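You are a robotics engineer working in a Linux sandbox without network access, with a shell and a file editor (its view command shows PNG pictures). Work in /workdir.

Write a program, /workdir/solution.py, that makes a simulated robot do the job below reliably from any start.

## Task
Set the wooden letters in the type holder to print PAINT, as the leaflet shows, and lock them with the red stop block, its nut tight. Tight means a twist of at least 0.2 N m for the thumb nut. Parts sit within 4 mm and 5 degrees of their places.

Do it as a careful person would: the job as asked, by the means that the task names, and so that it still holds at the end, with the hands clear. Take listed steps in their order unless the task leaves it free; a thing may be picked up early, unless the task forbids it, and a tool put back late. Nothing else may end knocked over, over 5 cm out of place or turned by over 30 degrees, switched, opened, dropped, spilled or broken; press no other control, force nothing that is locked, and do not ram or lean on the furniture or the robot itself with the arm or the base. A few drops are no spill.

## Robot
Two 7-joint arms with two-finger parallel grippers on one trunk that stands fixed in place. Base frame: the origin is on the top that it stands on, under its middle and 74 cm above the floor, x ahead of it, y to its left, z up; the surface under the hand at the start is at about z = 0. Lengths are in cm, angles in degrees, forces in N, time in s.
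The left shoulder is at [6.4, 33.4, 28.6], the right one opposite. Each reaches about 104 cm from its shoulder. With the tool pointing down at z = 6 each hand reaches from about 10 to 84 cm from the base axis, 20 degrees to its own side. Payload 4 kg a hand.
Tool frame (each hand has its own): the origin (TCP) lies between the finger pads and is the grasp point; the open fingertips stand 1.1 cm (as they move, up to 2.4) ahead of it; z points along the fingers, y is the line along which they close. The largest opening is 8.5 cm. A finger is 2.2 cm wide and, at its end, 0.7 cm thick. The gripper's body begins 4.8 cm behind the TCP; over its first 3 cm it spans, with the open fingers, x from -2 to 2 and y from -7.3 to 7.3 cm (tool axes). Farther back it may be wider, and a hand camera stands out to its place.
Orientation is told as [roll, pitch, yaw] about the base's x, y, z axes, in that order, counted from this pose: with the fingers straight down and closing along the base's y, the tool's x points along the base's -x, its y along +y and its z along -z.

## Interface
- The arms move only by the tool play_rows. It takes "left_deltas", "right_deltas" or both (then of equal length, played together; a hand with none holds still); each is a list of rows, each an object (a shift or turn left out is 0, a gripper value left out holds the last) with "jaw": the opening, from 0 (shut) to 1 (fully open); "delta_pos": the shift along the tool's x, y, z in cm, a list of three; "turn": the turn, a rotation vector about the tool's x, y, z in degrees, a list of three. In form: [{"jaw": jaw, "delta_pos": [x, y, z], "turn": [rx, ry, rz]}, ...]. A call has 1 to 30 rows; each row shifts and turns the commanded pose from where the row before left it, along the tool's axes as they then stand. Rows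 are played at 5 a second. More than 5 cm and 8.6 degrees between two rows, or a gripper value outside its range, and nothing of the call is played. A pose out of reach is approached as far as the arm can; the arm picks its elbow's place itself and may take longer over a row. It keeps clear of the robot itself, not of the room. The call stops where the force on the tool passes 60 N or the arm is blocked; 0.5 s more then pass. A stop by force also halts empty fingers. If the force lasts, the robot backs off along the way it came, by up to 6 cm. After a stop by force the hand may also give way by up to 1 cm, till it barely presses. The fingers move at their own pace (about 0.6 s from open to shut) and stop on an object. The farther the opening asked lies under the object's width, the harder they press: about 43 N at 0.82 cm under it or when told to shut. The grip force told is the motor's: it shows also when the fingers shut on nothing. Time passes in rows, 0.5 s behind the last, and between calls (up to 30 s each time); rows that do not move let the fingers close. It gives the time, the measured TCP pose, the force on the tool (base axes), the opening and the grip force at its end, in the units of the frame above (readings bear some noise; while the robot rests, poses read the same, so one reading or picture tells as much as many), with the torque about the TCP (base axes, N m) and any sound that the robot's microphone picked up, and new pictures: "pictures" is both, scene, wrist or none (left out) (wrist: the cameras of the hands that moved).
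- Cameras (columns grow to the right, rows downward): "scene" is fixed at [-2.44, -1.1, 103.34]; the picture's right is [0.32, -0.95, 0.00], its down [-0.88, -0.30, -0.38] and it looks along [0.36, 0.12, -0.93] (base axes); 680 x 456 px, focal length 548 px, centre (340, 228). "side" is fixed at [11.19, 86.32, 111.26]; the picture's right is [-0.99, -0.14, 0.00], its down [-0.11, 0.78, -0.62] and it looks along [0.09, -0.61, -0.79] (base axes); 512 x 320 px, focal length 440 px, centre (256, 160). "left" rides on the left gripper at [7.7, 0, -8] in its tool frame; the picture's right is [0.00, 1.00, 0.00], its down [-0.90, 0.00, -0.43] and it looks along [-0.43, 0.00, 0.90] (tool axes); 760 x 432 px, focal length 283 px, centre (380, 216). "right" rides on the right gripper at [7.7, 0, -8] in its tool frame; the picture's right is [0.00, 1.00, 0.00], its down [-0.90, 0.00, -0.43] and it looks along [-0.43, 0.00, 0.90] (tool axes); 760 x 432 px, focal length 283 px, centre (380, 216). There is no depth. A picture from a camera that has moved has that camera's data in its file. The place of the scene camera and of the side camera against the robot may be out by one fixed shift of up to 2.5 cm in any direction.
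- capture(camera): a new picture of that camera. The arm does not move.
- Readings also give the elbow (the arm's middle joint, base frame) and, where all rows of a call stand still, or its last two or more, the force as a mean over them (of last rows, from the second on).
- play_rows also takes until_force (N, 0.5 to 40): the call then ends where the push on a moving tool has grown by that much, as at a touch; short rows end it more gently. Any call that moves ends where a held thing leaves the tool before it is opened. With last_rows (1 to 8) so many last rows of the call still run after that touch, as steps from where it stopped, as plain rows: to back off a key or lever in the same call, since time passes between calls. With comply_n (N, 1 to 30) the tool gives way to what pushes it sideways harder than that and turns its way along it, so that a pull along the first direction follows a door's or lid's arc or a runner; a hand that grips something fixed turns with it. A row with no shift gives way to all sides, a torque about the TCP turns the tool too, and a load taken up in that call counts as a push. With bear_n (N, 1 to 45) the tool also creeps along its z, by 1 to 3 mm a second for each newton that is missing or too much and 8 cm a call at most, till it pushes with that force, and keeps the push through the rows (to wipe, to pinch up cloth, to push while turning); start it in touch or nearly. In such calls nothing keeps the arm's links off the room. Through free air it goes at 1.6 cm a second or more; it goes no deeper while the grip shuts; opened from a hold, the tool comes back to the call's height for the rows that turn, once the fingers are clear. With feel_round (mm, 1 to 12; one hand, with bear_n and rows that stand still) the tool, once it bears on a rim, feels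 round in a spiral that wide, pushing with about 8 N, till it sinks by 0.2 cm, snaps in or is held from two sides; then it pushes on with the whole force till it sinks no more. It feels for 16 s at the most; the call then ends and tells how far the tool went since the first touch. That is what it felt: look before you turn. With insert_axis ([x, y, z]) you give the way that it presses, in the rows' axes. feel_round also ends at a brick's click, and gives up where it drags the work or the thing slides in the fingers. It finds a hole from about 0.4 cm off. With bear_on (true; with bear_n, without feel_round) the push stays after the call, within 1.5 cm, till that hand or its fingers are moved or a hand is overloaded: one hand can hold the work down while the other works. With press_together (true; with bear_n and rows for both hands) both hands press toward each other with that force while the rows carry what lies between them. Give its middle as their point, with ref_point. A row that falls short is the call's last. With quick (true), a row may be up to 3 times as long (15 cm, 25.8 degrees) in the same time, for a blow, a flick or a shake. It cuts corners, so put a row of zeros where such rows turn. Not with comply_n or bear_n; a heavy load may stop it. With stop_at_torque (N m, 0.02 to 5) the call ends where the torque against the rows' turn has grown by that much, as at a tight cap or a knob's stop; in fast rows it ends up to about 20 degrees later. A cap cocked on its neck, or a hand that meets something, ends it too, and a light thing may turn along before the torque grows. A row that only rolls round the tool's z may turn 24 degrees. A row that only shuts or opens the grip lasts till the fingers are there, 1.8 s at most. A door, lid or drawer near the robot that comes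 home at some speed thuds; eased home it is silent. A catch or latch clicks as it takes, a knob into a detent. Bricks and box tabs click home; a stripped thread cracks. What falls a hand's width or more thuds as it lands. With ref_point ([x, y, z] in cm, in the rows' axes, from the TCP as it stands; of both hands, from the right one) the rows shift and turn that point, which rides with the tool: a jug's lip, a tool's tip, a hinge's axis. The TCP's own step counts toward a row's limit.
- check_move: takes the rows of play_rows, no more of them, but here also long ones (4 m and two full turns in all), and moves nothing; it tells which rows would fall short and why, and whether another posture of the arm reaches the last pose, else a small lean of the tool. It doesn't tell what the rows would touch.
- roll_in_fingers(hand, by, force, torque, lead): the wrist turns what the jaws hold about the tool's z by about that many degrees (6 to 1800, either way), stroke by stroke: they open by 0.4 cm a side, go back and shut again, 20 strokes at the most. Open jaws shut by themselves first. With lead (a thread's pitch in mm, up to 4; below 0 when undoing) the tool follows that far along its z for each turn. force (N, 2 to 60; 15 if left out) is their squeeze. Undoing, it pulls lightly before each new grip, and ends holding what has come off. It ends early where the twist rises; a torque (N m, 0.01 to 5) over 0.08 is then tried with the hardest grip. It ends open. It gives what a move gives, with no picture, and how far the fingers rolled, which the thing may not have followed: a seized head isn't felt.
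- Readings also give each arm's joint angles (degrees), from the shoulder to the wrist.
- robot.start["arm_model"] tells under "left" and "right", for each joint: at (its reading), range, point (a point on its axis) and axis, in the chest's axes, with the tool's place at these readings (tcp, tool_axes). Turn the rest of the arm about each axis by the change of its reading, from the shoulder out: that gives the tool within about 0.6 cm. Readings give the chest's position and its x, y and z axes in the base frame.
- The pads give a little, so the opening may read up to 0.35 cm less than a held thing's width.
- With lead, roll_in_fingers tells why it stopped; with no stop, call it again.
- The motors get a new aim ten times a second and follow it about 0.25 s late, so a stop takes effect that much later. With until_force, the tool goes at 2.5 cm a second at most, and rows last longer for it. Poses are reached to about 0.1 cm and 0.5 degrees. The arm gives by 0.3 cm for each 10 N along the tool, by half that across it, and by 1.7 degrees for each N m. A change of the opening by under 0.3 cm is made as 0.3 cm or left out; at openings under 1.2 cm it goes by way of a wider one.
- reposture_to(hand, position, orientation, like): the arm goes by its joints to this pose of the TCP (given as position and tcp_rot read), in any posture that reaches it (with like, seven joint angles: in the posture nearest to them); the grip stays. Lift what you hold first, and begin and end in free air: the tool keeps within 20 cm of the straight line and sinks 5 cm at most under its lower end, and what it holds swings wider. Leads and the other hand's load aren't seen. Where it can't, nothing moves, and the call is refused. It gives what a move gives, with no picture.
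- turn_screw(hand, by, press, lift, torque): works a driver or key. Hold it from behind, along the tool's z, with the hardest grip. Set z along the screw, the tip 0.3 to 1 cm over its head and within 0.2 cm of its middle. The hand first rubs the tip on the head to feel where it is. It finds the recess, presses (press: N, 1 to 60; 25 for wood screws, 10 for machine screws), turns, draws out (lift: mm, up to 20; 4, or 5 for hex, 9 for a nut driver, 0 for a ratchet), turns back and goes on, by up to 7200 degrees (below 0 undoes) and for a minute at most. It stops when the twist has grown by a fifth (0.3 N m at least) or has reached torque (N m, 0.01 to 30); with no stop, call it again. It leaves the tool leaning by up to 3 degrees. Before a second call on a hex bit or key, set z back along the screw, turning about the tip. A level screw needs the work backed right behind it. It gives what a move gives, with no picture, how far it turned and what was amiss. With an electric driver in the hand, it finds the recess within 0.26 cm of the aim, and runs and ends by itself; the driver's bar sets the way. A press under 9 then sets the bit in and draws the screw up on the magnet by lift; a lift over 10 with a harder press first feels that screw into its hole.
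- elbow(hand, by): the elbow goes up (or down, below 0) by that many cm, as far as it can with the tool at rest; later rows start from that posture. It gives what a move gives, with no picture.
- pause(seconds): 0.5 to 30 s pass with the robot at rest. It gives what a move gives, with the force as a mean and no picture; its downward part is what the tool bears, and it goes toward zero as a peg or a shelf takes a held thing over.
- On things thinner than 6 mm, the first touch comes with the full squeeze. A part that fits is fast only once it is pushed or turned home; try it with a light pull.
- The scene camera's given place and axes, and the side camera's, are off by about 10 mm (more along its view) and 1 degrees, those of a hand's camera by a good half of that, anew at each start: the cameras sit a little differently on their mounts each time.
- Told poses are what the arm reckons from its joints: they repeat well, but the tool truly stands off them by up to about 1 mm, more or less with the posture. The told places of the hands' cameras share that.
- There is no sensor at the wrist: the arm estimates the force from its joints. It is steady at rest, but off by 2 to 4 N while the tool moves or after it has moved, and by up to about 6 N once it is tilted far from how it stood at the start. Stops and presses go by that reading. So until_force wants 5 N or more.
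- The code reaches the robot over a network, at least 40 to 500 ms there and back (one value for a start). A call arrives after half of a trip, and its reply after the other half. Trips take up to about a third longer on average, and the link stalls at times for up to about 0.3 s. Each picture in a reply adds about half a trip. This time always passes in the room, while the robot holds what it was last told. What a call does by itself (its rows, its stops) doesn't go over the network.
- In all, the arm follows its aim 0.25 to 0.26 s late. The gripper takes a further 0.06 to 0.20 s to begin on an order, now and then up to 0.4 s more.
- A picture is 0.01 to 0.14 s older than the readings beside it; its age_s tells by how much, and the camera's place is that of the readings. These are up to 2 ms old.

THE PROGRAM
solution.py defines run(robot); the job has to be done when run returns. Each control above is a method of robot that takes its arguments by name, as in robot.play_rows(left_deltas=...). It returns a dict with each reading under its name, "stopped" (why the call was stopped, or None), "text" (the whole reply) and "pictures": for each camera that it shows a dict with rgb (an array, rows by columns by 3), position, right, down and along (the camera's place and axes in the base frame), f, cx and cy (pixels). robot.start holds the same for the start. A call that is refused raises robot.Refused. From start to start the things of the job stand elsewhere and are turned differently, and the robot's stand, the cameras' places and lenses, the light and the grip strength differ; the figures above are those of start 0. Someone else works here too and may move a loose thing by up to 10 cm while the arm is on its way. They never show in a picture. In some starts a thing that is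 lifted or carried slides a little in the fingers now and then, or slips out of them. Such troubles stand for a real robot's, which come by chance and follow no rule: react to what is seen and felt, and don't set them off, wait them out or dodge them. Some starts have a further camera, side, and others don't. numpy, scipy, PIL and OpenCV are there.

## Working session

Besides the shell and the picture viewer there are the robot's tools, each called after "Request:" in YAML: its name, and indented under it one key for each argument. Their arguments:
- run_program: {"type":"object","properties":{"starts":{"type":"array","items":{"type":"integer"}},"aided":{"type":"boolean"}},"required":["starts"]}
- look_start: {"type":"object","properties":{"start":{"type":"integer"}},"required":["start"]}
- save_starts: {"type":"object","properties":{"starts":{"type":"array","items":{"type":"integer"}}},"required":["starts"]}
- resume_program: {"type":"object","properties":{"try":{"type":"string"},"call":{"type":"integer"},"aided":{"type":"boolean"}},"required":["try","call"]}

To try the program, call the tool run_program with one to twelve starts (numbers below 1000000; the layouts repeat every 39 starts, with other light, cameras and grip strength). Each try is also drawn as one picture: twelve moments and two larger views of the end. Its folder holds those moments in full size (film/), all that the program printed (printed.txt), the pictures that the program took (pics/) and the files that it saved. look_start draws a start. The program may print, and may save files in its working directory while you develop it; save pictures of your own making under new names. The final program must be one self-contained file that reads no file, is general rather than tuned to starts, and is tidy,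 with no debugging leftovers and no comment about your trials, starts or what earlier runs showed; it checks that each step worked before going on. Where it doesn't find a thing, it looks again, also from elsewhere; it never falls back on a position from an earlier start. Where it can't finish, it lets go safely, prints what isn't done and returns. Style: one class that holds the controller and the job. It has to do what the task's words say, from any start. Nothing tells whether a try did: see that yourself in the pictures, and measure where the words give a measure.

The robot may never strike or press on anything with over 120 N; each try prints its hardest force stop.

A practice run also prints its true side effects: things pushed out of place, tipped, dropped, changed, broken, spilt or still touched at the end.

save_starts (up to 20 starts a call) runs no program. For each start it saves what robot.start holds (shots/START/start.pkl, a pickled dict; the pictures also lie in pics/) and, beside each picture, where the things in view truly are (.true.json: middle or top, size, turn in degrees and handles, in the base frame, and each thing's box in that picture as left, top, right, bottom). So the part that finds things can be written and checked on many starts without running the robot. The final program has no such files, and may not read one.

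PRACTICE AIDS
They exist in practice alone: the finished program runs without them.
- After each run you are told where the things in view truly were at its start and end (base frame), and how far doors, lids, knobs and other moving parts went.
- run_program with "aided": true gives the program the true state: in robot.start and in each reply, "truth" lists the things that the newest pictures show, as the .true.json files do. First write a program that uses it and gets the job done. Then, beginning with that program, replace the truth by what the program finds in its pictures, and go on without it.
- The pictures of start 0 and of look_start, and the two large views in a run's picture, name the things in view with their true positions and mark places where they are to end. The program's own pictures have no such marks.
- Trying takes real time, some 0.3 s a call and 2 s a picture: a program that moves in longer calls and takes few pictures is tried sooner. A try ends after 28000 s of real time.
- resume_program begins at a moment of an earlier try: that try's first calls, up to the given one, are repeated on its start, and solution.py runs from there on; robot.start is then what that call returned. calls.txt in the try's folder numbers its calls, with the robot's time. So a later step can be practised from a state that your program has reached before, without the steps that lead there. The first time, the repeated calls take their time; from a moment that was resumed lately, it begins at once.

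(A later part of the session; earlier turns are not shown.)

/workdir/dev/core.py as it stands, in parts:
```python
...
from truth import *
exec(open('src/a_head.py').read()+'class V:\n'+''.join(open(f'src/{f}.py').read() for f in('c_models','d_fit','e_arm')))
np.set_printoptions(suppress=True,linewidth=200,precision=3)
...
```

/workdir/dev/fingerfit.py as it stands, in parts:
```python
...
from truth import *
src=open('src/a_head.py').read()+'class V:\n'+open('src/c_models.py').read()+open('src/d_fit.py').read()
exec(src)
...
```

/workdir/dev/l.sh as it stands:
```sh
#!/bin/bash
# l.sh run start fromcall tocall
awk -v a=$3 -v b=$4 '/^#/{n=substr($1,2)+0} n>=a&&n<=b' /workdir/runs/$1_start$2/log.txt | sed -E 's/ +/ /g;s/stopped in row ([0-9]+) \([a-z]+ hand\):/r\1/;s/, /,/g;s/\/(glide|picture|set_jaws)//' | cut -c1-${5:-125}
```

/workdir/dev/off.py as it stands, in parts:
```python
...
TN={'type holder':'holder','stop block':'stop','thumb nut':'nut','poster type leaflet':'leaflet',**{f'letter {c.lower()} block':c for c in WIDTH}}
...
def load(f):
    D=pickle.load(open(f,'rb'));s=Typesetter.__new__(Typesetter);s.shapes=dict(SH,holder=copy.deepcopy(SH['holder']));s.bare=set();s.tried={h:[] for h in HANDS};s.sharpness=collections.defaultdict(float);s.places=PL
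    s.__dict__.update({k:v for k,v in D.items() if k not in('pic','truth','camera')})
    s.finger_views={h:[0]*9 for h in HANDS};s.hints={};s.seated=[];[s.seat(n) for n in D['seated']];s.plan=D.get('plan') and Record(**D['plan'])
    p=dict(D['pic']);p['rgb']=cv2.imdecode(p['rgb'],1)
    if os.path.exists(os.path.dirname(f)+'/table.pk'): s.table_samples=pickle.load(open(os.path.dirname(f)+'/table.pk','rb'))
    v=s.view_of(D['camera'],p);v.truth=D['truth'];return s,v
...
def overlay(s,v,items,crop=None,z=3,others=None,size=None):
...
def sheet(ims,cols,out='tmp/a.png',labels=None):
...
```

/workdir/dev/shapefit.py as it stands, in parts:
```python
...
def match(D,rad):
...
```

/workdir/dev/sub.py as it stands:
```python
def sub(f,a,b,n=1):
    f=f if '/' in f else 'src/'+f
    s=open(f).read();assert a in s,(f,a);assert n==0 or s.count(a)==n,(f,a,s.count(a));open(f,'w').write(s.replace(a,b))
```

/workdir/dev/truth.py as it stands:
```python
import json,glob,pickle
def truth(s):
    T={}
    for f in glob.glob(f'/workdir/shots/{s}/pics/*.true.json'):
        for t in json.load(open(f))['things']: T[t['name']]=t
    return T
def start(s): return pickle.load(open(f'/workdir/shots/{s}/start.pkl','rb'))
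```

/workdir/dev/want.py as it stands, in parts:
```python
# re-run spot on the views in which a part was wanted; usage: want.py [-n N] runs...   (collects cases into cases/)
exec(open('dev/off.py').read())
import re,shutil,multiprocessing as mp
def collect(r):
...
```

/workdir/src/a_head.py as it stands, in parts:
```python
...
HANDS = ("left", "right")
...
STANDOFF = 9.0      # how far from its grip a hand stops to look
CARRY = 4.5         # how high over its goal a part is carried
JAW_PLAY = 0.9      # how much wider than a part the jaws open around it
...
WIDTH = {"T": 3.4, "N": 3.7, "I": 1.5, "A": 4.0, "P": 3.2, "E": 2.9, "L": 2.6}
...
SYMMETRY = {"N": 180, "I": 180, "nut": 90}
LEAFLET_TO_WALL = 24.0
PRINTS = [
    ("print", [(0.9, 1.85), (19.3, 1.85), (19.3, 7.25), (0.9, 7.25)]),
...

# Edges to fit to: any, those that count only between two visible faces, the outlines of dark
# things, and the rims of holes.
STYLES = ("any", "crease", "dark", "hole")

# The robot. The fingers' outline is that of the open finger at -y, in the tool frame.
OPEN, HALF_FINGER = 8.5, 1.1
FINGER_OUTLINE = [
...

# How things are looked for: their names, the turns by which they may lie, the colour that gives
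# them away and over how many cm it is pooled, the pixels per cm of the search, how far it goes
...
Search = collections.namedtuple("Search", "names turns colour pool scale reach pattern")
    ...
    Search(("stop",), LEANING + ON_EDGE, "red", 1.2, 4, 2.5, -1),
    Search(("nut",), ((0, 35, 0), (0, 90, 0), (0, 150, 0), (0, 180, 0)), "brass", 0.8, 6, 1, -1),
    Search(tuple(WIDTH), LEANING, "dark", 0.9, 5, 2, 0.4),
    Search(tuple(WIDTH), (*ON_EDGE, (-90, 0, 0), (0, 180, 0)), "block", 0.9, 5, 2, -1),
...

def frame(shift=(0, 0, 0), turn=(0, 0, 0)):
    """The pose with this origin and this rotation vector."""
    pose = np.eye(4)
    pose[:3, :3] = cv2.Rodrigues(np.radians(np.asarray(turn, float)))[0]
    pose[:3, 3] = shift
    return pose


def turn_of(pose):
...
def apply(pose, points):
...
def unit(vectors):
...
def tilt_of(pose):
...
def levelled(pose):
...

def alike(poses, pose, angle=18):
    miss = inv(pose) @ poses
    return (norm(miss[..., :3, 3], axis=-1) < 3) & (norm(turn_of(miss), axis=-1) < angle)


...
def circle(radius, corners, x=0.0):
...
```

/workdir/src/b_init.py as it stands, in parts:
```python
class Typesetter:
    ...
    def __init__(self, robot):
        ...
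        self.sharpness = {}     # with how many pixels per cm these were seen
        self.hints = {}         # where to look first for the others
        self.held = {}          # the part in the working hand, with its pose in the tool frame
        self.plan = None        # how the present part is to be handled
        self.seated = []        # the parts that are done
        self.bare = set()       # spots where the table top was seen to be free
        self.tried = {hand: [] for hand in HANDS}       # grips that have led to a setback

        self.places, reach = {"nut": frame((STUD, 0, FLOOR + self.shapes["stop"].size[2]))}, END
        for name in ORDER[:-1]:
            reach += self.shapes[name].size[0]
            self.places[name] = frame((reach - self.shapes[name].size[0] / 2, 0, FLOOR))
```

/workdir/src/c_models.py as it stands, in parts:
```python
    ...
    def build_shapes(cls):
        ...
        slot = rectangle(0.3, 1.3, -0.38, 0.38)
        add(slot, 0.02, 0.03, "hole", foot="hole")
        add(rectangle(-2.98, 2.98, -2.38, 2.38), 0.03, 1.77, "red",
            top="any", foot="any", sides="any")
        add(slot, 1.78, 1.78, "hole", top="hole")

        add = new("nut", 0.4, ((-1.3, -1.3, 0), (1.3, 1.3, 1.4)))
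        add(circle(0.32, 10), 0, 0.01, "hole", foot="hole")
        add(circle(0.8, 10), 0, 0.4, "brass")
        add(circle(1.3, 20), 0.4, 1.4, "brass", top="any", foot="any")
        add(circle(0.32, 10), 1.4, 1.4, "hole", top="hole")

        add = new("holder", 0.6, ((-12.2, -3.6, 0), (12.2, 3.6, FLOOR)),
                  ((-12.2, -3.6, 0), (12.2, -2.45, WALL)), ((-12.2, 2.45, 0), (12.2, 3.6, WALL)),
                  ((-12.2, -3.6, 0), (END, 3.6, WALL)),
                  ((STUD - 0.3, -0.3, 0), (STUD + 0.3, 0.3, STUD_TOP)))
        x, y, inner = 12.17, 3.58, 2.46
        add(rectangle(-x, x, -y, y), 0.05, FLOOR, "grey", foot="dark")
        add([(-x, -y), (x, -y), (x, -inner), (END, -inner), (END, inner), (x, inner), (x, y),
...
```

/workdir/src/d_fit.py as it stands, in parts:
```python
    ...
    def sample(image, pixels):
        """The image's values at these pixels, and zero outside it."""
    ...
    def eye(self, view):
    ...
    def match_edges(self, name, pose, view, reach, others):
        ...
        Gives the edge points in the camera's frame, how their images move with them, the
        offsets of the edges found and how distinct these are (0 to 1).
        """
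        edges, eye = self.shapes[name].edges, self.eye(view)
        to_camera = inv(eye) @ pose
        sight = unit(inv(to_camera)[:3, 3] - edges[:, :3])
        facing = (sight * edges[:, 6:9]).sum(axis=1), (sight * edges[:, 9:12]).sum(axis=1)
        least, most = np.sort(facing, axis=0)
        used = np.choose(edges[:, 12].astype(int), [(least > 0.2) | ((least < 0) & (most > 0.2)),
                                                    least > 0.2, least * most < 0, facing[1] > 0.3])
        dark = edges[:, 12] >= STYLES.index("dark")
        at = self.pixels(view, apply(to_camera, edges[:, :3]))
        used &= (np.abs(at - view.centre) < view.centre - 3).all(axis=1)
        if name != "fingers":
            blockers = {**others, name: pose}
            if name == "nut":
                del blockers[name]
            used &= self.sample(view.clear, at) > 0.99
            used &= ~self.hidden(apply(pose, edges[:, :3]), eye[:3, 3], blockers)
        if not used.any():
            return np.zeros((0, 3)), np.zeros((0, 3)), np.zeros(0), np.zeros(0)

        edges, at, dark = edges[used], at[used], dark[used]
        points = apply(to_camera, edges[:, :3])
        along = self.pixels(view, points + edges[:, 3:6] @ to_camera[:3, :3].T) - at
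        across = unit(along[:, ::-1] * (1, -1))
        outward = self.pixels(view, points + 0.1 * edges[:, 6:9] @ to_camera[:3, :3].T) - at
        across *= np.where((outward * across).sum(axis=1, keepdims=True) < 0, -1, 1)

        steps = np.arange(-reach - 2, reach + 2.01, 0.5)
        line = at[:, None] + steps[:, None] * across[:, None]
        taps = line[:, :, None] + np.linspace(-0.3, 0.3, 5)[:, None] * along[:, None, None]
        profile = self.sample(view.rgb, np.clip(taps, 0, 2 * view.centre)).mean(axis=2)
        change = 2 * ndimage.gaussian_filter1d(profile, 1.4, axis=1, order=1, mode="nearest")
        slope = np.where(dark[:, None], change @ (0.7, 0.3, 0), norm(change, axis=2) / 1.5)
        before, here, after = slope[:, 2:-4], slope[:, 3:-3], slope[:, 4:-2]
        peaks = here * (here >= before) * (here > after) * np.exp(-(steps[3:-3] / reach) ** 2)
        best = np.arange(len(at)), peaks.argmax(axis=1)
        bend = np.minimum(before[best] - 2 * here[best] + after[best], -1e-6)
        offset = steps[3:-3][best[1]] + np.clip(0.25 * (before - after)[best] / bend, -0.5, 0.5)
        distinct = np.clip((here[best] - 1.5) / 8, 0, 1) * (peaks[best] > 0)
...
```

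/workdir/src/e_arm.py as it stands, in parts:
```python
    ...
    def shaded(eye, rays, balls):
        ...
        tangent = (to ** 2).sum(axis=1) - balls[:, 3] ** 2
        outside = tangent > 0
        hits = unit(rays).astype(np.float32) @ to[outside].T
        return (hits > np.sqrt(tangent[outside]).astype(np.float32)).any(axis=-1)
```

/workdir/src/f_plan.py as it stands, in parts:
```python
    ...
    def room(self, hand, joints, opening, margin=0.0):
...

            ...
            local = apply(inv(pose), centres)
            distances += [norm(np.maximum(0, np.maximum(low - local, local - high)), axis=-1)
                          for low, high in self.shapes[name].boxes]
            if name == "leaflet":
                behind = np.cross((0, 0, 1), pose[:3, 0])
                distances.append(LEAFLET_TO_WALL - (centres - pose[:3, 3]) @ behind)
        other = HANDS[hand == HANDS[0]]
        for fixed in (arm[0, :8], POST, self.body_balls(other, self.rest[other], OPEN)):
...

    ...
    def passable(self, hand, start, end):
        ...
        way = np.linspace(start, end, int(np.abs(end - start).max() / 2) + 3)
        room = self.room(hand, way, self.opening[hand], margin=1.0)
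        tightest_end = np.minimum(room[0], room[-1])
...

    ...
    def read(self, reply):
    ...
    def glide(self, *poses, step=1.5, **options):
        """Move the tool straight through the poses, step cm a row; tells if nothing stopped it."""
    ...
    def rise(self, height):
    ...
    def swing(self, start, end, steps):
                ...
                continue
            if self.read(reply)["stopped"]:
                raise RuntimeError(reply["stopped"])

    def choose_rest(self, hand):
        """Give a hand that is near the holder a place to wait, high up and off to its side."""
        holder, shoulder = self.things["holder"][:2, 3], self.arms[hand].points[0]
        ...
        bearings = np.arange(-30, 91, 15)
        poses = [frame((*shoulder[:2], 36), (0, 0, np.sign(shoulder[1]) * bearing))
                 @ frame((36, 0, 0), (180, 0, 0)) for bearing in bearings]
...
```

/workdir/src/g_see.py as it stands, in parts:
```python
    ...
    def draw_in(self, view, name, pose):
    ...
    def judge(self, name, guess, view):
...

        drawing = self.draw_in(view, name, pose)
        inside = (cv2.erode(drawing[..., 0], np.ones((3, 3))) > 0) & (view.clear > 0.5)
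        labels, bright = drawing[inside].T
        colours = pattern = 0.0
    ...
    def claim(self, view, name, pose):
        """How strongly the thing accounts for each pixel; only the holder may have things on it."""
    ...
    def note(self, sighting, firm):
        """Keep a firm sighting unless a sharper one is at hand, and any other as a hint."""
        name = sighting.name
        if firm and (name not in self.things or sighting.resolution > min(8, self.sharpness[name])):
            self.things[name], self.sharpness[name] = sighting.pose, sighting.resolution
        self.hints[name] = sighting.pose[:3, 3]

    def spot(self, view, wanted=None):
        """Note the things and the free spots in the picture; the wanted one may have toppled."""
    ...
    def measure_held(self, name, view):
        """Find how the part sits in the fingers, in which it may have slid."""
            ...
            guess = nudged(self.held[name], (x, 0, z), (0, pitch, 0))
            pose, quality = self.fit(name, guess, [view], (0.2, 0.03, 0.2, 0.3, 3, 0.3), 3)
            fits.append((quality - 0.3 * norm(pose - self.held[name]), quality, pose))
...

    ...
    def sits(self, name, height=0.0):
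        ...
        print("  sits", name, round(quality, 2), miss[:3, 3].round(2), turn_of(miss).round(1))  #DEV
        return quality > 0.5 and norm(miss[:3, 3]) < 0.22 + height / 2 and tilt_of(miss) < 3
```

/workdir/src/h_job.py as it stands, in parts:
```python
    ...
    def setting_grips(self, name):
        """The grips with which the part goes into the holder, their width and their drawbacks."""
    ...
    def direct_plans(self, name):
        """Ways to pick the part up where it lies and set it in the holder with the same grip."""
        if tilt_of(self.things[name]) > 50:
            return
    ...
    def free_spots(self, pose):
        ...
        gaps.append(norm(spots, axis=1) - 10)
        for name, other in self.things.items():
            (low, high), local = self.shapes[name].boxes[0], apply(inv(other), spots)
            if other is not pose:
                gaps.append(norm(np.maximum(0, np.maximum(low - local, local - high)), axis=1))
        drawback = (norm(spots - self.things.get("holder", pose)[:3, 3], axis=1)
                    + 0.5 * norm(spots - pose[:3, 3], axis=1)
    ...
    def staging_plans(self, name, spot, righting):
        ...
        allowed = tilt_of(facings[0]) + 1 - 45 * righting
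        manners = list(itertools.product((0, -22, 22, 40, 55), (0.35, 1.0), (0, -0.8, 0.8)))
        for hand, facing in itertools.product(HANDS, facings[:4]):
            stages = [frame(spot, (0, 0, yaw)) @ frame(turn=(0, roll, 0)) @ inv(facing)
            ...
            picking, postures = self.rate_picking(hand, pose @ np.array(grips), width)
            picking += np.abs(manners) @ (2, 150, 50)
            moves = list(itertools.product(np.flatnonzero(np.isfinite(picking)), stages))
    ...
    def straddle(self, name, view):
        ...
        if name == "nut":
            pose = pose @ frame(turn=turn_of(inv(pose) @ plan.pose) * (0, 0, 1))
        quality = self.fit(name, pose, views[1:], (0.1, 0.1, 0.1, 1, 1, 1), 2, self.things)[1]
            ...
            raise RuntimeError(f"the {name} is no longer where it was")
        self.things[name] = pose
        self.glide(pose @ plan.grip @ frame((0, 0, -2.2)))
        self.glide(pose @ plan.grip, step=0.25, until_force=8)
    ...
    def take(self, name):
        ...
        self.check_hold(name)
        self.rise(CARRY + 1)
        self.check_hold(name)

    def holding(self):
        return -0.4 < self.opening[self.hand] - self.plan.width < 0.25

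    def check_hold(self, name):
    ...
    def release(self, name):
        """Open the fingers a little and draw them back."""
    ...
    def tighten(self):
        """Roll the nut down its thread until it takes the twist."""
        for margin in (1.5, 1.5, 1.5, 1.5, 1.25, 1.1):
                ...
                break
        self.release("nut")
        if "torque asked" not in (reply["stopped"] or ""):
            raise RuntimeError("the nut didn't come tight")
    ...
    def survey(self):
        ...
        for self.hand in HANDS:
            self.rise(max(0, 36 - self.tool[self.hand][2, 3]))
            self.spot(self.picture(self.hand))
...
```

View /workdir/tmp/a.png

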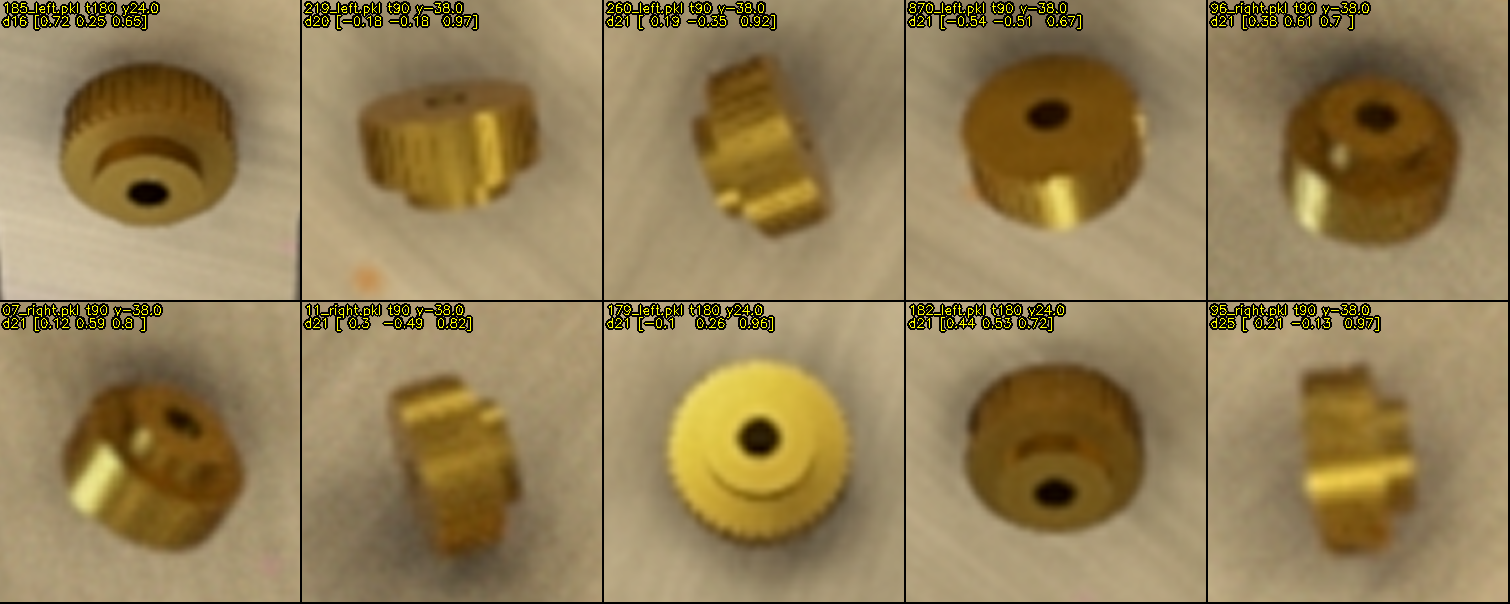

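```bash
cd /workdir && cat > tmp/e.py <<'E'
exec(open('dev/sub.py').read())
sub('a_head.py','''# Edges to fit to: any, those that count only between two visible faces, the outlines of dark
# things, and the rims of holes.
STYLES = ("any", "crease", "dark", "hole")
''','''# Edges to fit to: any, those that count only between two visible faces, the outlines of dark
# things, the rims of holes and the outline of brass. For the last three a mix of red, green and
# blue is known to grow outward.
STYLES = ("any", "crease", "dark", "hole", "brass")
OUTWARD = np.array([(0, 0, 0), (0, 0, 0), (0.7, 0.3, 0), (0.7, 0.3, 0), (0, -1, 1.45)])
''')
sub('a_head.py','''LEAFLET_TO_WALL = 24.0
''','')
sub('a_head.py','''# The robot. The fingers''','''# The wall behind the leaflet and the shelf over it, as boxes measured from the leaflet's foot.
FURNITURE = np.array([((-200, 21, 0), (200, 99, 200)), ((-200, -3, 71.5), (200, 99, 200))])

# The robot. The fingers''')
sub('a_head.py','''CARRY = 4.5 ''','''WAITING = 33.0      # at what height a hand waits
CARRY = 4.5 ''')
sub('a_head.py','''def alike(''','''def spun(pose, like):
    """The pose turned about its own z, till its y comes as near as it can to that of like."""
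    x, y, _ = like[:3, 1] @ pose[:3, :3]
    return pose @ frame(turn=(0, 0, np.degrees(np.arctan2(-x, y))))


def outside(box, points):
    """How far the points lie outside the box."""
    return norm(np.maximum(0, np.maximum(box[0] - points, points - box[1])), axis=-1)


def alike(''')
sub('e_arm.py','''        outside = tangent > 0
        hits = unit(rays).astype(np.float32) @ to[outside].T
        return (hits > np.sqrt(tangent[outside])''','''        apart = tangent > 0
        hits = unit(rays).astype(np.float32) @ to[apart].T
        return (hits > np.sqrt(tangent[apart])''')
sub('f_plan.py','''            distances += [norm(np.maximum(0, np.maximum(low - local, local - high)), axis=-1)
                          for low, high in self.shapes[name].boxes]
            if name == "leaflet":
                behind = np.cross((0, 0, 1), pose[:3, 0])
                distances.append(LEAFLET_TO_WALL - (centres - pose[:3, 3]) @ behind)
''','''            distances += [outside(box, local) for box in self.shapes[name].boxes]
        if "leaflet" in self.things:
            local = apply(inv(levelled(self.things["leaflet"])), centres)
            distances += [outside(box, local) for box in FURNITURE]
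''')
sub('h_job.py','''        for name, other in self.things.items():
            (low, high), local = self.shapes[name].boxes[0], apply(inv(other), spots)
            if other is not pose:
                gaps.append(norm(np.maximum(0, np.maximum(low - local, local - high)), axis=1))
''','''        gaps += [outside(self.shapes[name].boxes[0], apply(inv(other), spots))
                 for name, other in self.things.items() if other is not pose]
''')
sub('f_plan.py','frame((*shoulder[:2], 36),','frame((*shoulder[:2], WAITING),')
sub('h_job.py','max(0, 36 - self','max(0, WAITING - self')
sub('f_plan.py','''        room = self.room(hand, way, self.opening''','''        if any(np.abs(way - bump)[:, :4].max(axis=1).min() < 12 for bump in self.bumps[hand]):
            return False
        room = self.room(hand, way, self.opening''')
sub('f_plan.py','''            if self.read(reply)["stopped"]:
''','''            if self.read(reply)["stopped"]:
                if "blocked" in reply["stopped"]:
                    ahead = (end - start) / max(1, np.abs(end - start)[:4].max())
                    self.bumps[self.hand].append(self.joints[self.hand] + 13 * ahead)
''')
sub('b_init.py','''
        self.places, reach''','''        self.bumps = {hand: [] for hand in HANDS}       # postures that something is in the way of

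        self.places, reach''')
sub('dev/off.py',"s.bare=set();","s.bare=set();s.bumps={h:[] for h in HANDS};")
sub('c_models.py','''        add(circle(0.8, 10), 0, 0.4, "brass")
        add(circle(1.3, 20), 0.4, 1.4, "brass", top="any", foot="any")
''','''        for ring, low, high in ((circle(0.8, 12), 0, 0.4), (circle(1.3, 20), 0.4, 1.4)):
            add(ring, low, high, "brass", top="brass", foot="brass", sides="brass")
            add(ring, low, high, None, top="crease" if low else None, foot="crease")
''')
sub('d_fit.py','''        used = np.choose(edges[:, 12].astype(int), [(least > 0.2) | ((least < 0) & (most > 0.2)),
                                                    least > 0.2, least * most < 0, facing[1] > 0.3])
        dark = edges[:, 12] >= STYLES.index("dark")
''','''        styles, crease, contour = edges[:, 12].astype(int), least > 0.2, least * most < 0
        used = np.choose(styles, [crease | contour & (most > 0.2), crease, contour,
                                  facing[1] > 0.3, contour])
''')
sub('d_fit.py','''                del blockers[name]
''','''                del blockers[name]
                within = cv2.erode(self.draw_in(view, name, pose)[..., 0], np.ones((5, 5)))
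                used &= (styles != STYLES.index("brass")) | (self.sample(within, at) == 0)
''')
sub('d_fit.py','edges, at, dark = edges[used], at[used], dark[used]','edges, at, mix = edges[used], at[used], OUTWARD[styles[used], None]')
sub('d_fit.py','np.where(dark[:, None], change @ (0.7, 0.3, 0), norm(change, axis=2) / 1.5)','np.where(mix.any(axis=2), (change * mix).sum(axis=2), norm(change, axis=2) / 1.5)')
sub('g_see.py','''
        drawing = self.draw_in(view, name, pose)
''','''        if name == "nut" and abs(pose[2, 2]) > 0.95:
            pose = spun(pose, view.carrier)

        drawing = self.draw_in(view, name, pose)
''')
sub('h_job.py','pose = pose @ frame(turn=turn_of(inv(pose) @ plan.pose) * (0, 0, 1))','pose = spun(pose, plan.pose)')
sub('a_head.py','''    Search(("nut",), ((0, 35, 0), (0, 90, 0), (0, 150, 0), (0, 180, 0)), "brass", 0.8, 6, 1, -1),
''','''    Search(("nut",), ((0, 180, 0),), "brass", 0.8, 6, 1, 0.1),
    Search(("nut",), ((0, 35, 0), (0, 90, 0)), "brass", 0.8, 6, 1, -1),
''')
sub('h_job.py','if tilt_of(self.things[name]) > 50:','if tilt_of(self.things[name]) > (20 if name == "nut" else 50):')
sub('h_job.py','''        manners = list(itertools.product((0, -22, 22, 40, 55), (0.35, 1.0), (0, -0.8, 0.8)))
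''','''        heights, shifts = ((0.2, 0.5), (0,)) if name == "nut" else ((0.35, 1.0), (0, -0.8, 0.8))
        manners = list(itertools.product((0, -22, 22, 40, 55), heights, shifts))
''')
sub('h_job.py','np.abs(manners) @ (2, 150, 50)','np.abs(manners) @ (2, 800 if name == "nut" else 150, 50)')
sub('g_see.py','''        return quality > 0.5 and norm(miss''','''        self.things[name] = pose
        return quality > 0.5 and norm(miss''') if 0 else 0
sub('g_see.py','''        return quality > 0.5 and norm(miss[:3, 3]) < 0.22 + height / 2 and tilt_of(miss) < 3
''','''        if quality > 0.5:
            self.things[name] = pose
        return quality > 0.5 and norm(miss[:3, 3]) < 0.22 + height / 2 and tilt_of(miss) < 3
''')
sub('h_job.py','''                break
        self.release("nut")''','''                break
            nut = spun(levelled(self.things["nut"]), self.tool[self.hand])
            self.glide(nut @ self.setting_grips("nut")[0][0], step=0.2)
        self.release("nut")''')
sub('h_job.py','"""Roll the nut down its thread until it takes the twist."""','"""Roll the nut down its thread until it takes the twist, following it by eye."""')
E
python tmp/e.py; python dev/want.py cases/*nut*; cp tmp/a.png tmp/b.png; python dev/show.py 017s18:77:I 017s18:79:I 015s10:66:I 015s10:68:I
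```

```text
Counter({'ok': 24, 'WRONG': 5, 'miss': 1}) dt 1.1754230131999999 1.8298702349999996
```

View /workdir/tmp/b.png

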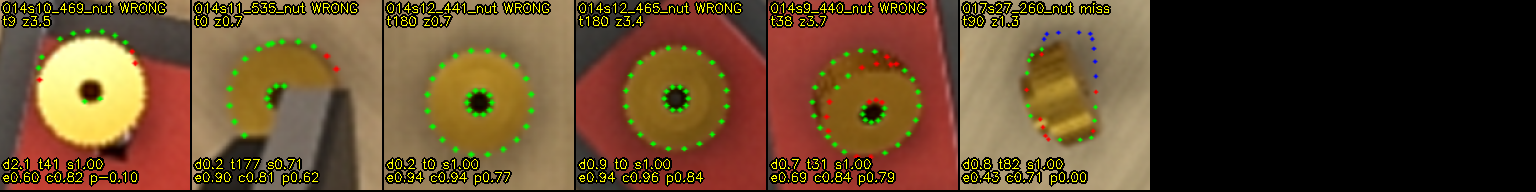

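View /workdir/tmp/a.png

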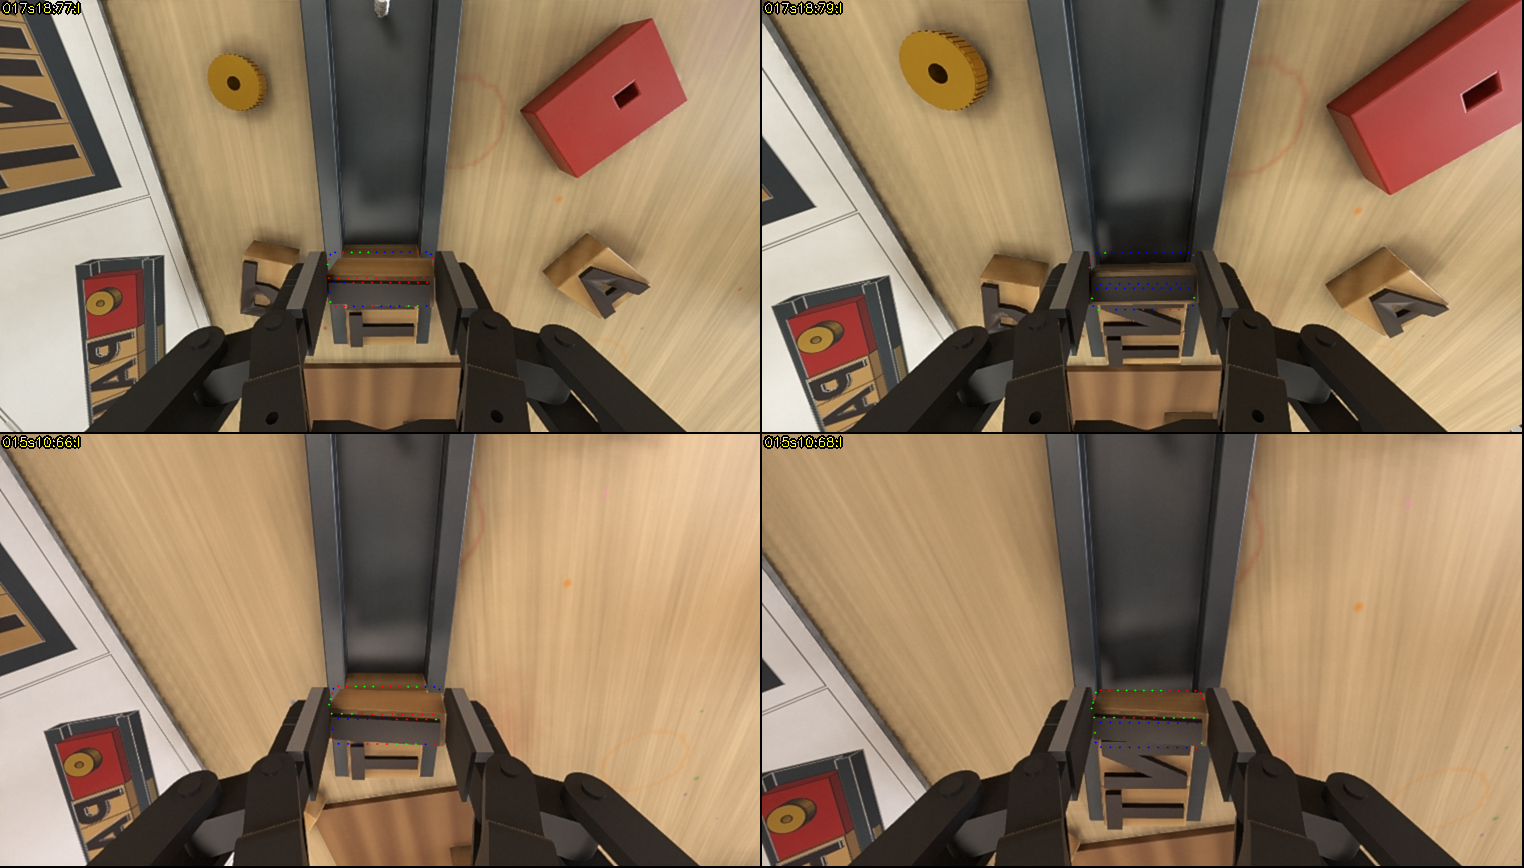

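```bash
cd /workdir && cat > tmp/e.py <<'E'
exec(open('dev/sub.py').read())
sub('d_fit.py','''        change = 2 * nd''','''        profile[..., 2] *= 1 - 0.5 * (mix[..., 2] > 0) * np.clip((profile[..., 1] - 215) / 30, 0, 1)
        change = 2 * nd''')
sub('d_fit.py','''        profile[..., 2] *= 1 - 0.5 * (mix[..., 2] > 0) * np.clip((profile[..., 1] - 215) / 30, 0, 1)
''','''        if name == "nut":       # glare bleaches brass
            profile[..., 2] *= np.interp(profile[..., 1], (205, 245), (1, 0.5))
''')
sub('g_see.py','(0.2, 0.03, 0.2, 0.3, 3, 0.3), 3)','SL, 3)')
E
python tmp/e.py; python dev/want.py cases/*nut*; cat > dev/heldv.py <<'E'
exec(open('dev/off.py').read())
import multiprocessing as mp,io,contextlib
OPT=eval(sys.argv[1])
def job(f):
    global SL
    D=pickle.load(open(f,'rb'))
    if not D['held'] or D['camera'] not in HANDS: return
    n=next(iter(D['held']));t=[t for t in D['truth'] if TN.get(t['name'])==n]
    if not t: return
    t=t[0];s,v=load(f);h0=s.held[n];out=[]
    for SL in OPT:
        s.held[n]=h0;b=io.StringIO()
        with contextlib.redirect_stdout(b),contextlib.suppress(RuntimeError): s.measure_held(n,v)
        P=v.carrier@s.held[n];e=(apply(P,(0,0,t['size'][2]/2))-t['centre'])@v.carrier[:3,:3];y=np.degrees(np.arctan2(P[1,0],P[0,0]))-t['yaw']
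        out.append([float(b.getvalue().split()[2]),*e,tilt_of(P)-t['tilt'],((y+90)%180-90)*(n!='nut'),t['tilt']])
    return f[5:-4].replace('_start','s'),n,np.array(out)
F=sum([sorted(glob.glob(f'runs/{a}*/v*')) for a in sys.argv[2:]],[])
with mp.Pool(2) as p: R=[r for r in p.map(job,F,8) if r]
for i,o in enumerate(OPT):
    print(o)
    for g in (['I'],list('TNAP'),['stop'],['nut']):
        X=np.array([r[2][i] for r in R if r[1] in g]);print(' ',g[0],len(X),'q',np.percentile(X[:,0],(0,10,50)),'rms',(X[:,1:6]**2).mean(0)**.5,'max',np.abs(X[:,1:6]).max(0))
    for r in sorted(R,key=lambda r:-abs(r[2][i][4]))[:5]: print('    ',r[0],r[1],r[2][i])
E
python dev/heldv.py '[(0.2, 0.03, 0.2, 0.3, 3, 0.3),(0.2, 0.03, 0.2, 0.5, 3, 1.5),(0.2, 0.03, 0.2, 1.5, 3, 1.5)]' 015 017_start1 017_start20
```

```text
Counter({'ok': 25, 'WRONG': 4, 'miss': 1}) dt 1.204797635266666 1.8716568980000012
(0.2, 0.03, 0.2, 0.3, 3, 0.3)
  I 26 q [0.45 0.56 0.78] rms [0.13 0.06 0.11 5.67 0.83] max [ 0.23  0.14  0.26 25.03  3.05]
  T 96 q [0.71 0.77 0.85] rms [0.11 0.07 0.06 0.84 0.38] max [0.23 0.21 0.17 2.8  1.08]
  stop 26 q [0.92 0.95 0.96] rms [0.1  0.07 0.06 0.6  0.43] max [0.17 0.15 0.14 1.18 1.16]
  nut 24 q [0.8  0.85 0.91] rms [0.19 0.11 0.19 1.36 0.  ] max [0.33 0.22 0.32 3.32 0.  ]
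     017s18/v079_left I [  0.49   0.21  -0.03   0.26 -25.03  -1.99  36.  ]
     015s10/v066_right I [  0.5   -0.18   0.01   0.04 -12.35  -0.67  13.  ]
     017s18/v077_left I [ 0.45 -0.07 -0.08 -0.05 -5.31 -3.05 14.  ]
     015s14/v147_left nut [ 0.91  0.19  0.03  0.04  3.32 -0.    1.  ]
     017s20/v200_left nut [ 0.9  -0.05  0.19  0.23  2.97  0.    1.  ]
(0.2, 0.03, 0.2, 0.5, 3, 1.5)
  I 26 q [0.48 0.59 0.78] rms [0.12 0.06 0.13 7.05 1.1 ] max [ 0.23  0.14  0.46 34.99  3.57]
  T 96 q [0.71 0.77 0.85] rms [0.1  0.07 0.07 0.84 0.39] max [0.23 0.21 0.2  2.24 1.17]
  stop 26 q [0.92 0.94 0.96] rms [0.1  0.07 0.06 0.59 0.46] max [0.17 0.15 0.14 1.02 1.3 ]
  nut 24 q [0.8  0.85 0.91] rms [0.19 0.11 0.19 1.36 0.  ] max [0.33 0.23 0.32 3.31 0.  ]
     017s18/v079_left I [  0.48   0.09  -0.02   0.46 -34.99  -1.35  36.  ]
     017s18/v077_left I [ 0.52 -0.07 -0.08 -0.05 -5.46 -3.57 14.  ]
     015s14/v147_left nut [ 0.91  0.19  0.03  0.04  3.31 -0.    1.  ]
     015s10/v066_right I [ 0.56  0.03  0.02 -0.07 -3.06 -2.61 13.  ]
     017s20/v200_left nut [ 0.9  -0.05  0.19  0.23  2.97  0.    1.  ]
(0.2, 0.03, 0.2, 1.5, 3, 1.5)
  I 26 q [0.48 0.6  0.78] rms [0.12 0.06 0.13 7.24 1.1 ] max [ 0.23  0.14  0.46 34.88  3.85]
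  T 96 q [0.71 0.77 0.85] rms [0.1  0.07 0.06 0.93 0.38] max [0.22 0.21 0.21 2.83 0.91]
  stop 26 q [0.92 0.95 0.96] rms [0.1  0.07 0.06 0.52 0.44] max [0.17 0.15 0.13 0.88 1.19]
  nut 24 q [0.8  0.85 0.91] rms [0.19 0.11 0.19 1.45 0.  ] max [0.33 0.23 0.32 3.22 0.  ]
     017s18/v079_left I [  0.48   0.09  -0.02   0.46 -34.88  -1.65  36.  ]
     015s10/v066_right I [  0.58   0.03  -0.     0.14 -10.79  -2.18  13.  ]
     015s14/v147_left nut [ 0.91  0.19  0.03  0.04  3.22 -0.    1.  ]
     017s20/v200_left nut [ 0.9  -0.05  0.19  0.23  2.96  0.    1.  ]
     015s13/v117_right A [ 0.88 -0.06 -0.    0.12 -2.83 -0.15  3.  ]
```

```bash
cd /workdir && for f in runs/01[157]_start*/log.txt; do echo -n "${f:5:12} "; awk '/close I/{p=1;printf "| "} /sits I/{p=0} p&&/^#/&&/take|carry|lower.glide/{for(i=1;i<=NF;i++)if($i=="w")printf "%s ",$(i+1)} p&&/held/{gsub(/[][]/," ");printf "(%s %s) ",$3,$8}' $f; echo; done | cut -c1-150; dev/l.sh 017 18 66 76 140
```

```text
011_start2/l | 4.8 4.8 4.8 (0.87 1.5) 4.8 (0.77 -0.1) 
011_start4/l | 4.8 4.8 4.8 (0.6 -2.9) 4.8 (0.7 4.6) 
011_start5/l | 4.81 4.81 4.81 4.81 4.81 | 4.81 4.81 4.81 (0.86 0.7) 4.81 (0.84 -1.4) 
011_start6/l | 4.8 4.8 4.8 (0.68 0.4) 4.8 (0.78 -0.6) 
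011_start7/l | 4.79 3.73 (r 0.0,) | 4.79 4.79 4.79 (0.73 0.4) 4.79 (0.78 -0.1) 
011_start8/l | 4.8 4.8 4.8 4.8 4.8 | 4.8 4.8 4.8 (0.81 0.2) 4.8 (0.71 -0.2) 
015_start10/ | 4.92 4.92 4.92 (0.5 -0.5) 4.92 (0.65 -9.3) 
015_start11/ | | 4.79 4.79 4.79 (0.88 0.8) 4.79 (0.86 -0.5) 
015_start12/ | 4.8 4.8 4.8 (0.83 0.1) 4.8 (0.85 -0.5) (r -0.1,) 
015_start13/ | 4.81 4.81 4.81 (0.75 1.) 4.81 (0.75 -0.2) 
015_start14/ | 4.8 4.8 4.8 (0.81 0.3) 4.8 (0.77 -0.5) 
015_start15/ | 4.8 4.8 4.8 (0.7 -0.) 4.8 (0.86 -2.7) 
015_start16/ | 4.8 4.8 4.8 (0.76 0.5) 4.8 (0.78 -0.1) 
015_start9/l | 4.79 4.79 4.79 (0.78 -0.3) 4.79 (0.78 0.1) (r -1.1,) 
017_start17/ | 4.79 4.79 4.79 (0.81 -0.1) 4.79 (0.79 0.) 
017_start18/ | 4.96 4.96 4.96 4.96 (0.45 8.4) 4.86 (0.49 -10.9) | 4.8 4.8 4.8 4.8 4.8 4.8 | 4.8 4.8 4.8 (0.81 -0.1) 4.8 (0.8 0.2) 
017_start19/ | 4.81 4.81 4.81 4.81 (0.63 -0.1) 4.81 (0.77 0.2) 
017_start20/ | 4.8 4.8 4.8 (0.76 2.1) 4.8 (0.82 -2.1) 
017_start21/ | 1.48 1.48 1.48 1.48 1.48 | 4.79 4.79 4.79 (0.66 5.6) 4.79 (0.71 -6.) 
017_start23/ | 4.93 4.93 4.93 4.93 | 4.79 4.79 4.79 (0.81 -0.2) 4.79 (0.72 0.) 
017_start24/ | 4.8 4.8 4.8 (0.82 -0.1) 4.8 (0.78 -0.) 
017_start26/ | 4.8 4.8 4.8 (0.86 0.2) 4.8 (0.86 -1.4) 
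017_start27/ | 4.81 4.81 4.81 4.81 4.81 4.81 | 4.81 4.81 4.81 (0.88 0.9) 4.81 (0.88 0.) 
#66 approach l 200.0 [59.24,26.31,12.1] [0.5,-0.3,-166.5] F [-0.4,0.0,1.4] w 8.51 
#67 approach left
 spot I 3.8 s I:0.5/t16 missed ['holder','A','P','stop','nut','E','L','leaflet']
 plan I 0.7 s ('left',384,np.float64(4.8),False)
#68 straddle l 217.9 [59.24,26.31,12.1] [0.5,-0.3,-166.5] F [-0.3,0.0,1.4] w 5.73 
#69 straddle l 219.7 [58.41,25.27,6.67] [-10.1,11.8,-172.4] F [-2.4,-0.2,0.9] w 5.73 
#70 straddle left
 close I 0.66 [58.95 26.39 0.17] 14.5 [-0.17 -0.11 -0.17] [-1.4 0.6 1.5]
#71 straddle l 221.8 [58.66,25.39,5.53] [-9.1,11.9,-171.2] F [-0.1,-0.3,0.2] w 5.73 
#72 straddle l 224.8 [58.93,25.88,3.3] [-8.6,11.7,-171.1] F [-1.6,-0.6,-0.4] w 5.73 
#73 take l 226.2 [58.95,25.89,3.32] [-8.1,11.6,-171.0] F [-2.2,0.6,0.7] w 4.96 
#74 take/rise l 228.2 [58.93,25.88,8.89] [-8.1,11.5,-171.0] F [-0.4,-0.4,0.7] w 4.96 
#75 carry/travel/swing l 232.4 [58.94,25.95,36.93] [-8.1,11.4,-171.0] F [-0.5,0.4,0.6] w 4.96 [19,25,7,65,9,83,-22] 
#76 carry/travel/swing l 236.7 [35.05,-4.58,8.43] [0.0,0.1,89.9] F [-0.5,0.6,1.4] w 4.96 [53,37,1,98,-1,44,39] 
```

```bash
cd /workdir && sed -i 's/SL, 3)/(0.2, 0.03, 0.2, 0.3, 3, 0.5), 3)/' src/g_see.py && python - <<'E'
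exec(open('dev/want.py').read().split("if __name__")[0])
for r in glob.glob('runs/015_start*')+[f'runs/017_start{k}' for k in (17,18,19,21,24,26)]+glob.glob('runs/011_start*'): collect(r)
print(len(glob.glob('cases/*')))
E
cat > dev/lean.py <<'E'
exec(open('dev/off.py').read())
import multiprocessing as mp
def job(f):
    n=f[:-4].split('_')[-1];s,v=load(f);s.things.pop(n,None);t=[t for t in v.truth if TN.get(t['name'])==n][0];s.spot(v,n)
    R=[r for r in v.log if r.name==n and min(r.edges,r.colours)>.55 and norm(apply(r.pose,SH[n].middle)-t['centre'])<2.5]
    b=[max([r for r in R if r.toppled==k],key=lambda r:r.score,default=None) for k in (0,1)]
    if t['tilt']<3 and b[0] and b[0].taken and tilt_of(b[0].pose)<5: return
    return f"{f[6:-4]:18s} t{t['tilt']:3d} "+' | '.join(f"{'*'*r.taken}t{tilt_of(r.pose):.0f} e{r.edges:.2f} c{r.colours:.2f} p{r.pattern:.2f} s{r.score:.0f}" if r else '-' for r in b)
with mp.Pool(2) as p:
    for l in p.map(job,sys.argv[1:],1):
        if l: print(l)
E
python dev/lean.py cases/*_I.pkl
```

```text
356
011s2_57_I         t 11 t8 e0.74 c0.83 p0.87 s57 | *t21 e0.88 c0.76 p0.90 s68
011s5_74_I         t 90 - | *t90 e0.75 c0.93 p0.99 s80
011s5_90_I         t  0 t1 e0.82 c0.80 p0.90 s60 | *t23 e0.72 c0.74 p0.96 s65
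011s8_104_I        t 90 - | *t87 e0.91 c0.93 p0.91 s52
011s8_106_I        t 90 t3 e0.56 c0.62 p0.58 s32 | *t89 e0.73 c0.92 p0.99 s68
014s10_111_I       t  0 t0 e0.82 c0.73 p0.78 s31 | *t17 e0.81 c0.68 p0.83 s33
014s11_193_I       t  0 t0 e0.82 c0.77 p0.83 s34 | t18 e0.82 c0.70 p0.82 s34
014s12_114_I       t 12 *t2 e0.73 c0.72 p0.86 s38 | t24 e0.75 c0.61 p0.84 s38
014s12_123_I       t 12 *t3 e0.83 c0.73 p0.87 s60 | t7 e0.76 c0.70 p0.92 s58
014s12_125_I       t 12 t3 e0.68 c0.78 p0.86 s38 | *t26 e0.76 c0.65 p0.83 s40
014s12_127_I       t 12 *t1 e0.67 c0.77 p0.92 s55 | t22 e0.74 c0.79 p0.86 s57
014s9_131_I        t 14 *t0 e0.82 c0.72 p0.73 s31 | t25 e0.71 c0.77 p0.78 s32
014s9_134_I        t 14 *t0 e0.82 c0.76 p0.71 s49 | t25 e0.71 c0.78 p0.80 s49
014s9_148_I        t  0 *t8 e0.80 c0.83 p0.93 s71 | -
015s10_57_I        t  0 t0 e0.87 c0.84 p0.88 s66 | *t15 e0.88 c0.81 p0.97 s76
017s18_67_I        t  0 t1 e0.85 c0.87 p0.75 s57 | *t16 e0.89 c0.80 p0.86 s66
017s18_90_I        t 90 - | *t90 e0.78 c0.82 p0.99 s70
017s18_92_I        t 90 - | *t90 e0.74 c0.72 p0.99 s61
017s19_58_I        t  8 *t7 e0.86 c0.83 p0.86 s58 | -
017s23_64_I        t  0 t3 e0.73 c0.81 p0.89 s55 | *t11 e0.74 c0.80 p0.93 s59
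017s27_57_I        t 90 - | *t85 e0.91 c0.91 p0.91 s52
017s27_62_I        t 90 - | *t90 e0.74 c0.94 p0.99 s72
```

```bash
cd /workdir && cat > tmp/t.py <<'E'
exec(open('dev/off.py').read())
ims=[];L=[]
for c in ('011s5_90_I','015s10_57_I','017s18_67_I','017s23_64_I','011s2_57_I'):
    n='I';s,v=load(f'cases/{c}.pkl');s.things.pop(n,None);s.spot(v,n)
    for k in (0,1):
        r=max([r for r in v.log if r.name==n and r.toppled==k],key=lambda r:r.score);ims.append(overlay(s,v,[(n,r.pose)],8,z=5,others={},size=300));L.append(f'{c} t{tilt_of(r.pose):.0f} z{r.pose[2,3]:.1f}')
sheet(ims[::2]+ims[1::2],5,labels=L[::2]+L[1::2])
E
python tmp/t.py
```

```text
(no output)
```

View /workdir/tmp/a.png

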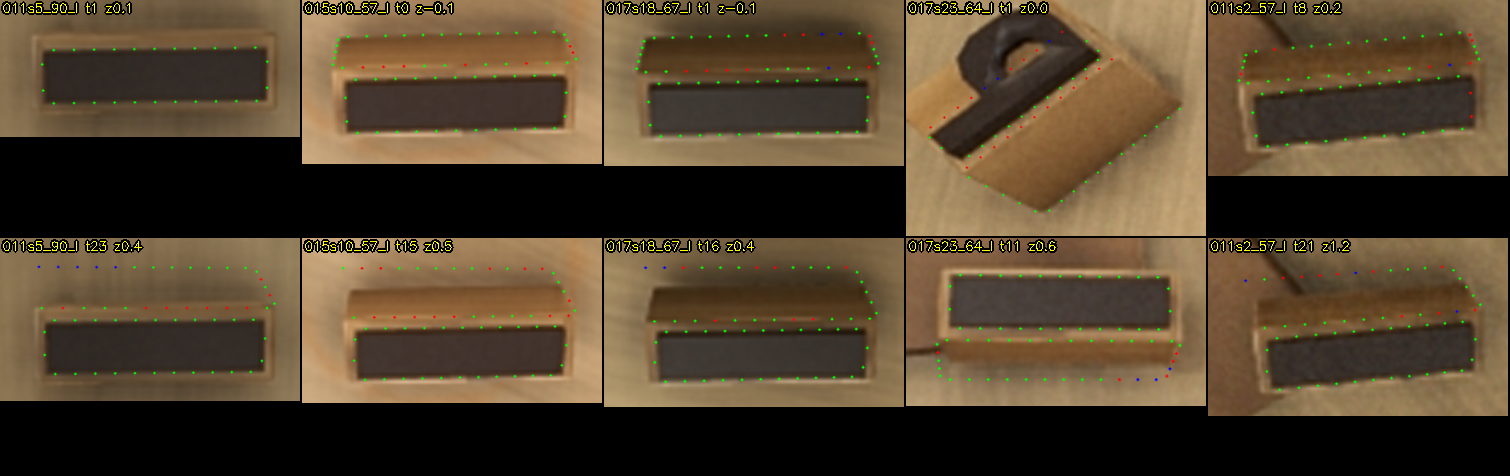

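```bash
cd /workdir && cat > tmp/e.py <<'E'
exec(open('dev/sub.py').read())
s=open('src/a_head.py').read();a=s.index('# How things are looked for');b=s.index('def frame')
s=s[:a]+'''# How things are looked for: their names, the turns by which they may lie and how likely that
# is, the colour that gives them away and over how many cm it is pooled, the pixels per cm of the
# search, how far it goes from such a patch, and how well the pattern of light and dark must match.
Search = collections.namedtuple("Search", "names turns likely colour pool scale reach pattern")
LETTERS = tuple(WIDTH)
UPRIGHT = ((0, 0, 0),)
LEANING = ((24, 0, 0), (-24, 0, 0), (0, 24, 0), (0, -24, 0))
ON_EDGE = ((0, 90, 0), (0, -90, 0), (90, 0, 0))
SEARCHES = (
    Search(("leaflet",), UPRIGHT, 1, "red", 1.0, 2, 3, 0.35),
    Search(("holder",), UPRIGHT, 1, "print", 2.5, 2, 12, 0.1),
    Search(("stop",), UPRIGHT, 1, "red", 1.2, 4, 2.5, 0.1),
    Search(LETTERS, UPRIGHT, 1, "dark", 0.9, 5, 2, 0.4),
    Search(("nut",), UPRIGHT, 1, "brass", 0.8, 6, 1, 0.1),
    Search(("stop",), LEANING + ON_EDGE, 0.95, "red", 1.2, 4, 2.5, -1),
    Search(("nut",), ((0, 180, 0),), 0.95, "brass", 0.8, 6, 1, 0.1),
    Search(("nut",), ((0, 35, 0), (0, 90, 0)), 0.9, "brass", 0.8, 12, 1, -1),
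    Search(LETTERS, LEANING, 0.75, "dark", 0.9, 5, 2, 0.4),
    Search(LETTERS, (*ON_EDGE, (-90, 0, 0), (0, 180, 0)), 0.85, "block", 0.9, 5, 2, -1),
)


'''+s[b:];open('src/a_head.py','w').write(s)
sub('g_see.py','''                name = sighting.name
                rivalry = sum(claims[rival][sighting.inside].mean() for rival in claims.keys() - {name})
                if sighting.score > 1.05 * scores.get(name, 0) and sighting.colours > rivalry + 0.15:
                    scores[name], claims[name] = sighting.score, self.claim(view, name, sighting.pose)
''','''                name, score = sighting.name, search.likely * sighting.score
                rivalry = sum(claims[rival][sighting.inside].mean()
                              for rival in claims.keys() - {name})
                if score > scores.get(name, 0) and sighting.colours > rivalry + 0.15:
                    scores[name], claims[name] = score, self.claim(view, name, sighting.pose)
''')
sub('h_job.py','''        self.rise(CARRY + 1)
        self.check_hold(name)
''','''        self.rise(CARRY + 1)
        self.check_hold(name)
        if self.plan.stage is None and self.opening[self.hand] > self.plan.width + 0.08:
            raise RuntimeError(f"the {name} sits askew in the fingers")
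''')
E
python tmp/e.py; time python dev/want.py
```

```text
Counter({'ok': 343, 'WRONG': 11, 'miss': 1, 'rej': 1}) dt 2.095113204269664 4.6008779379999964
real	6m42.974s
user	12m37.539s
sys	0m7.572s
```

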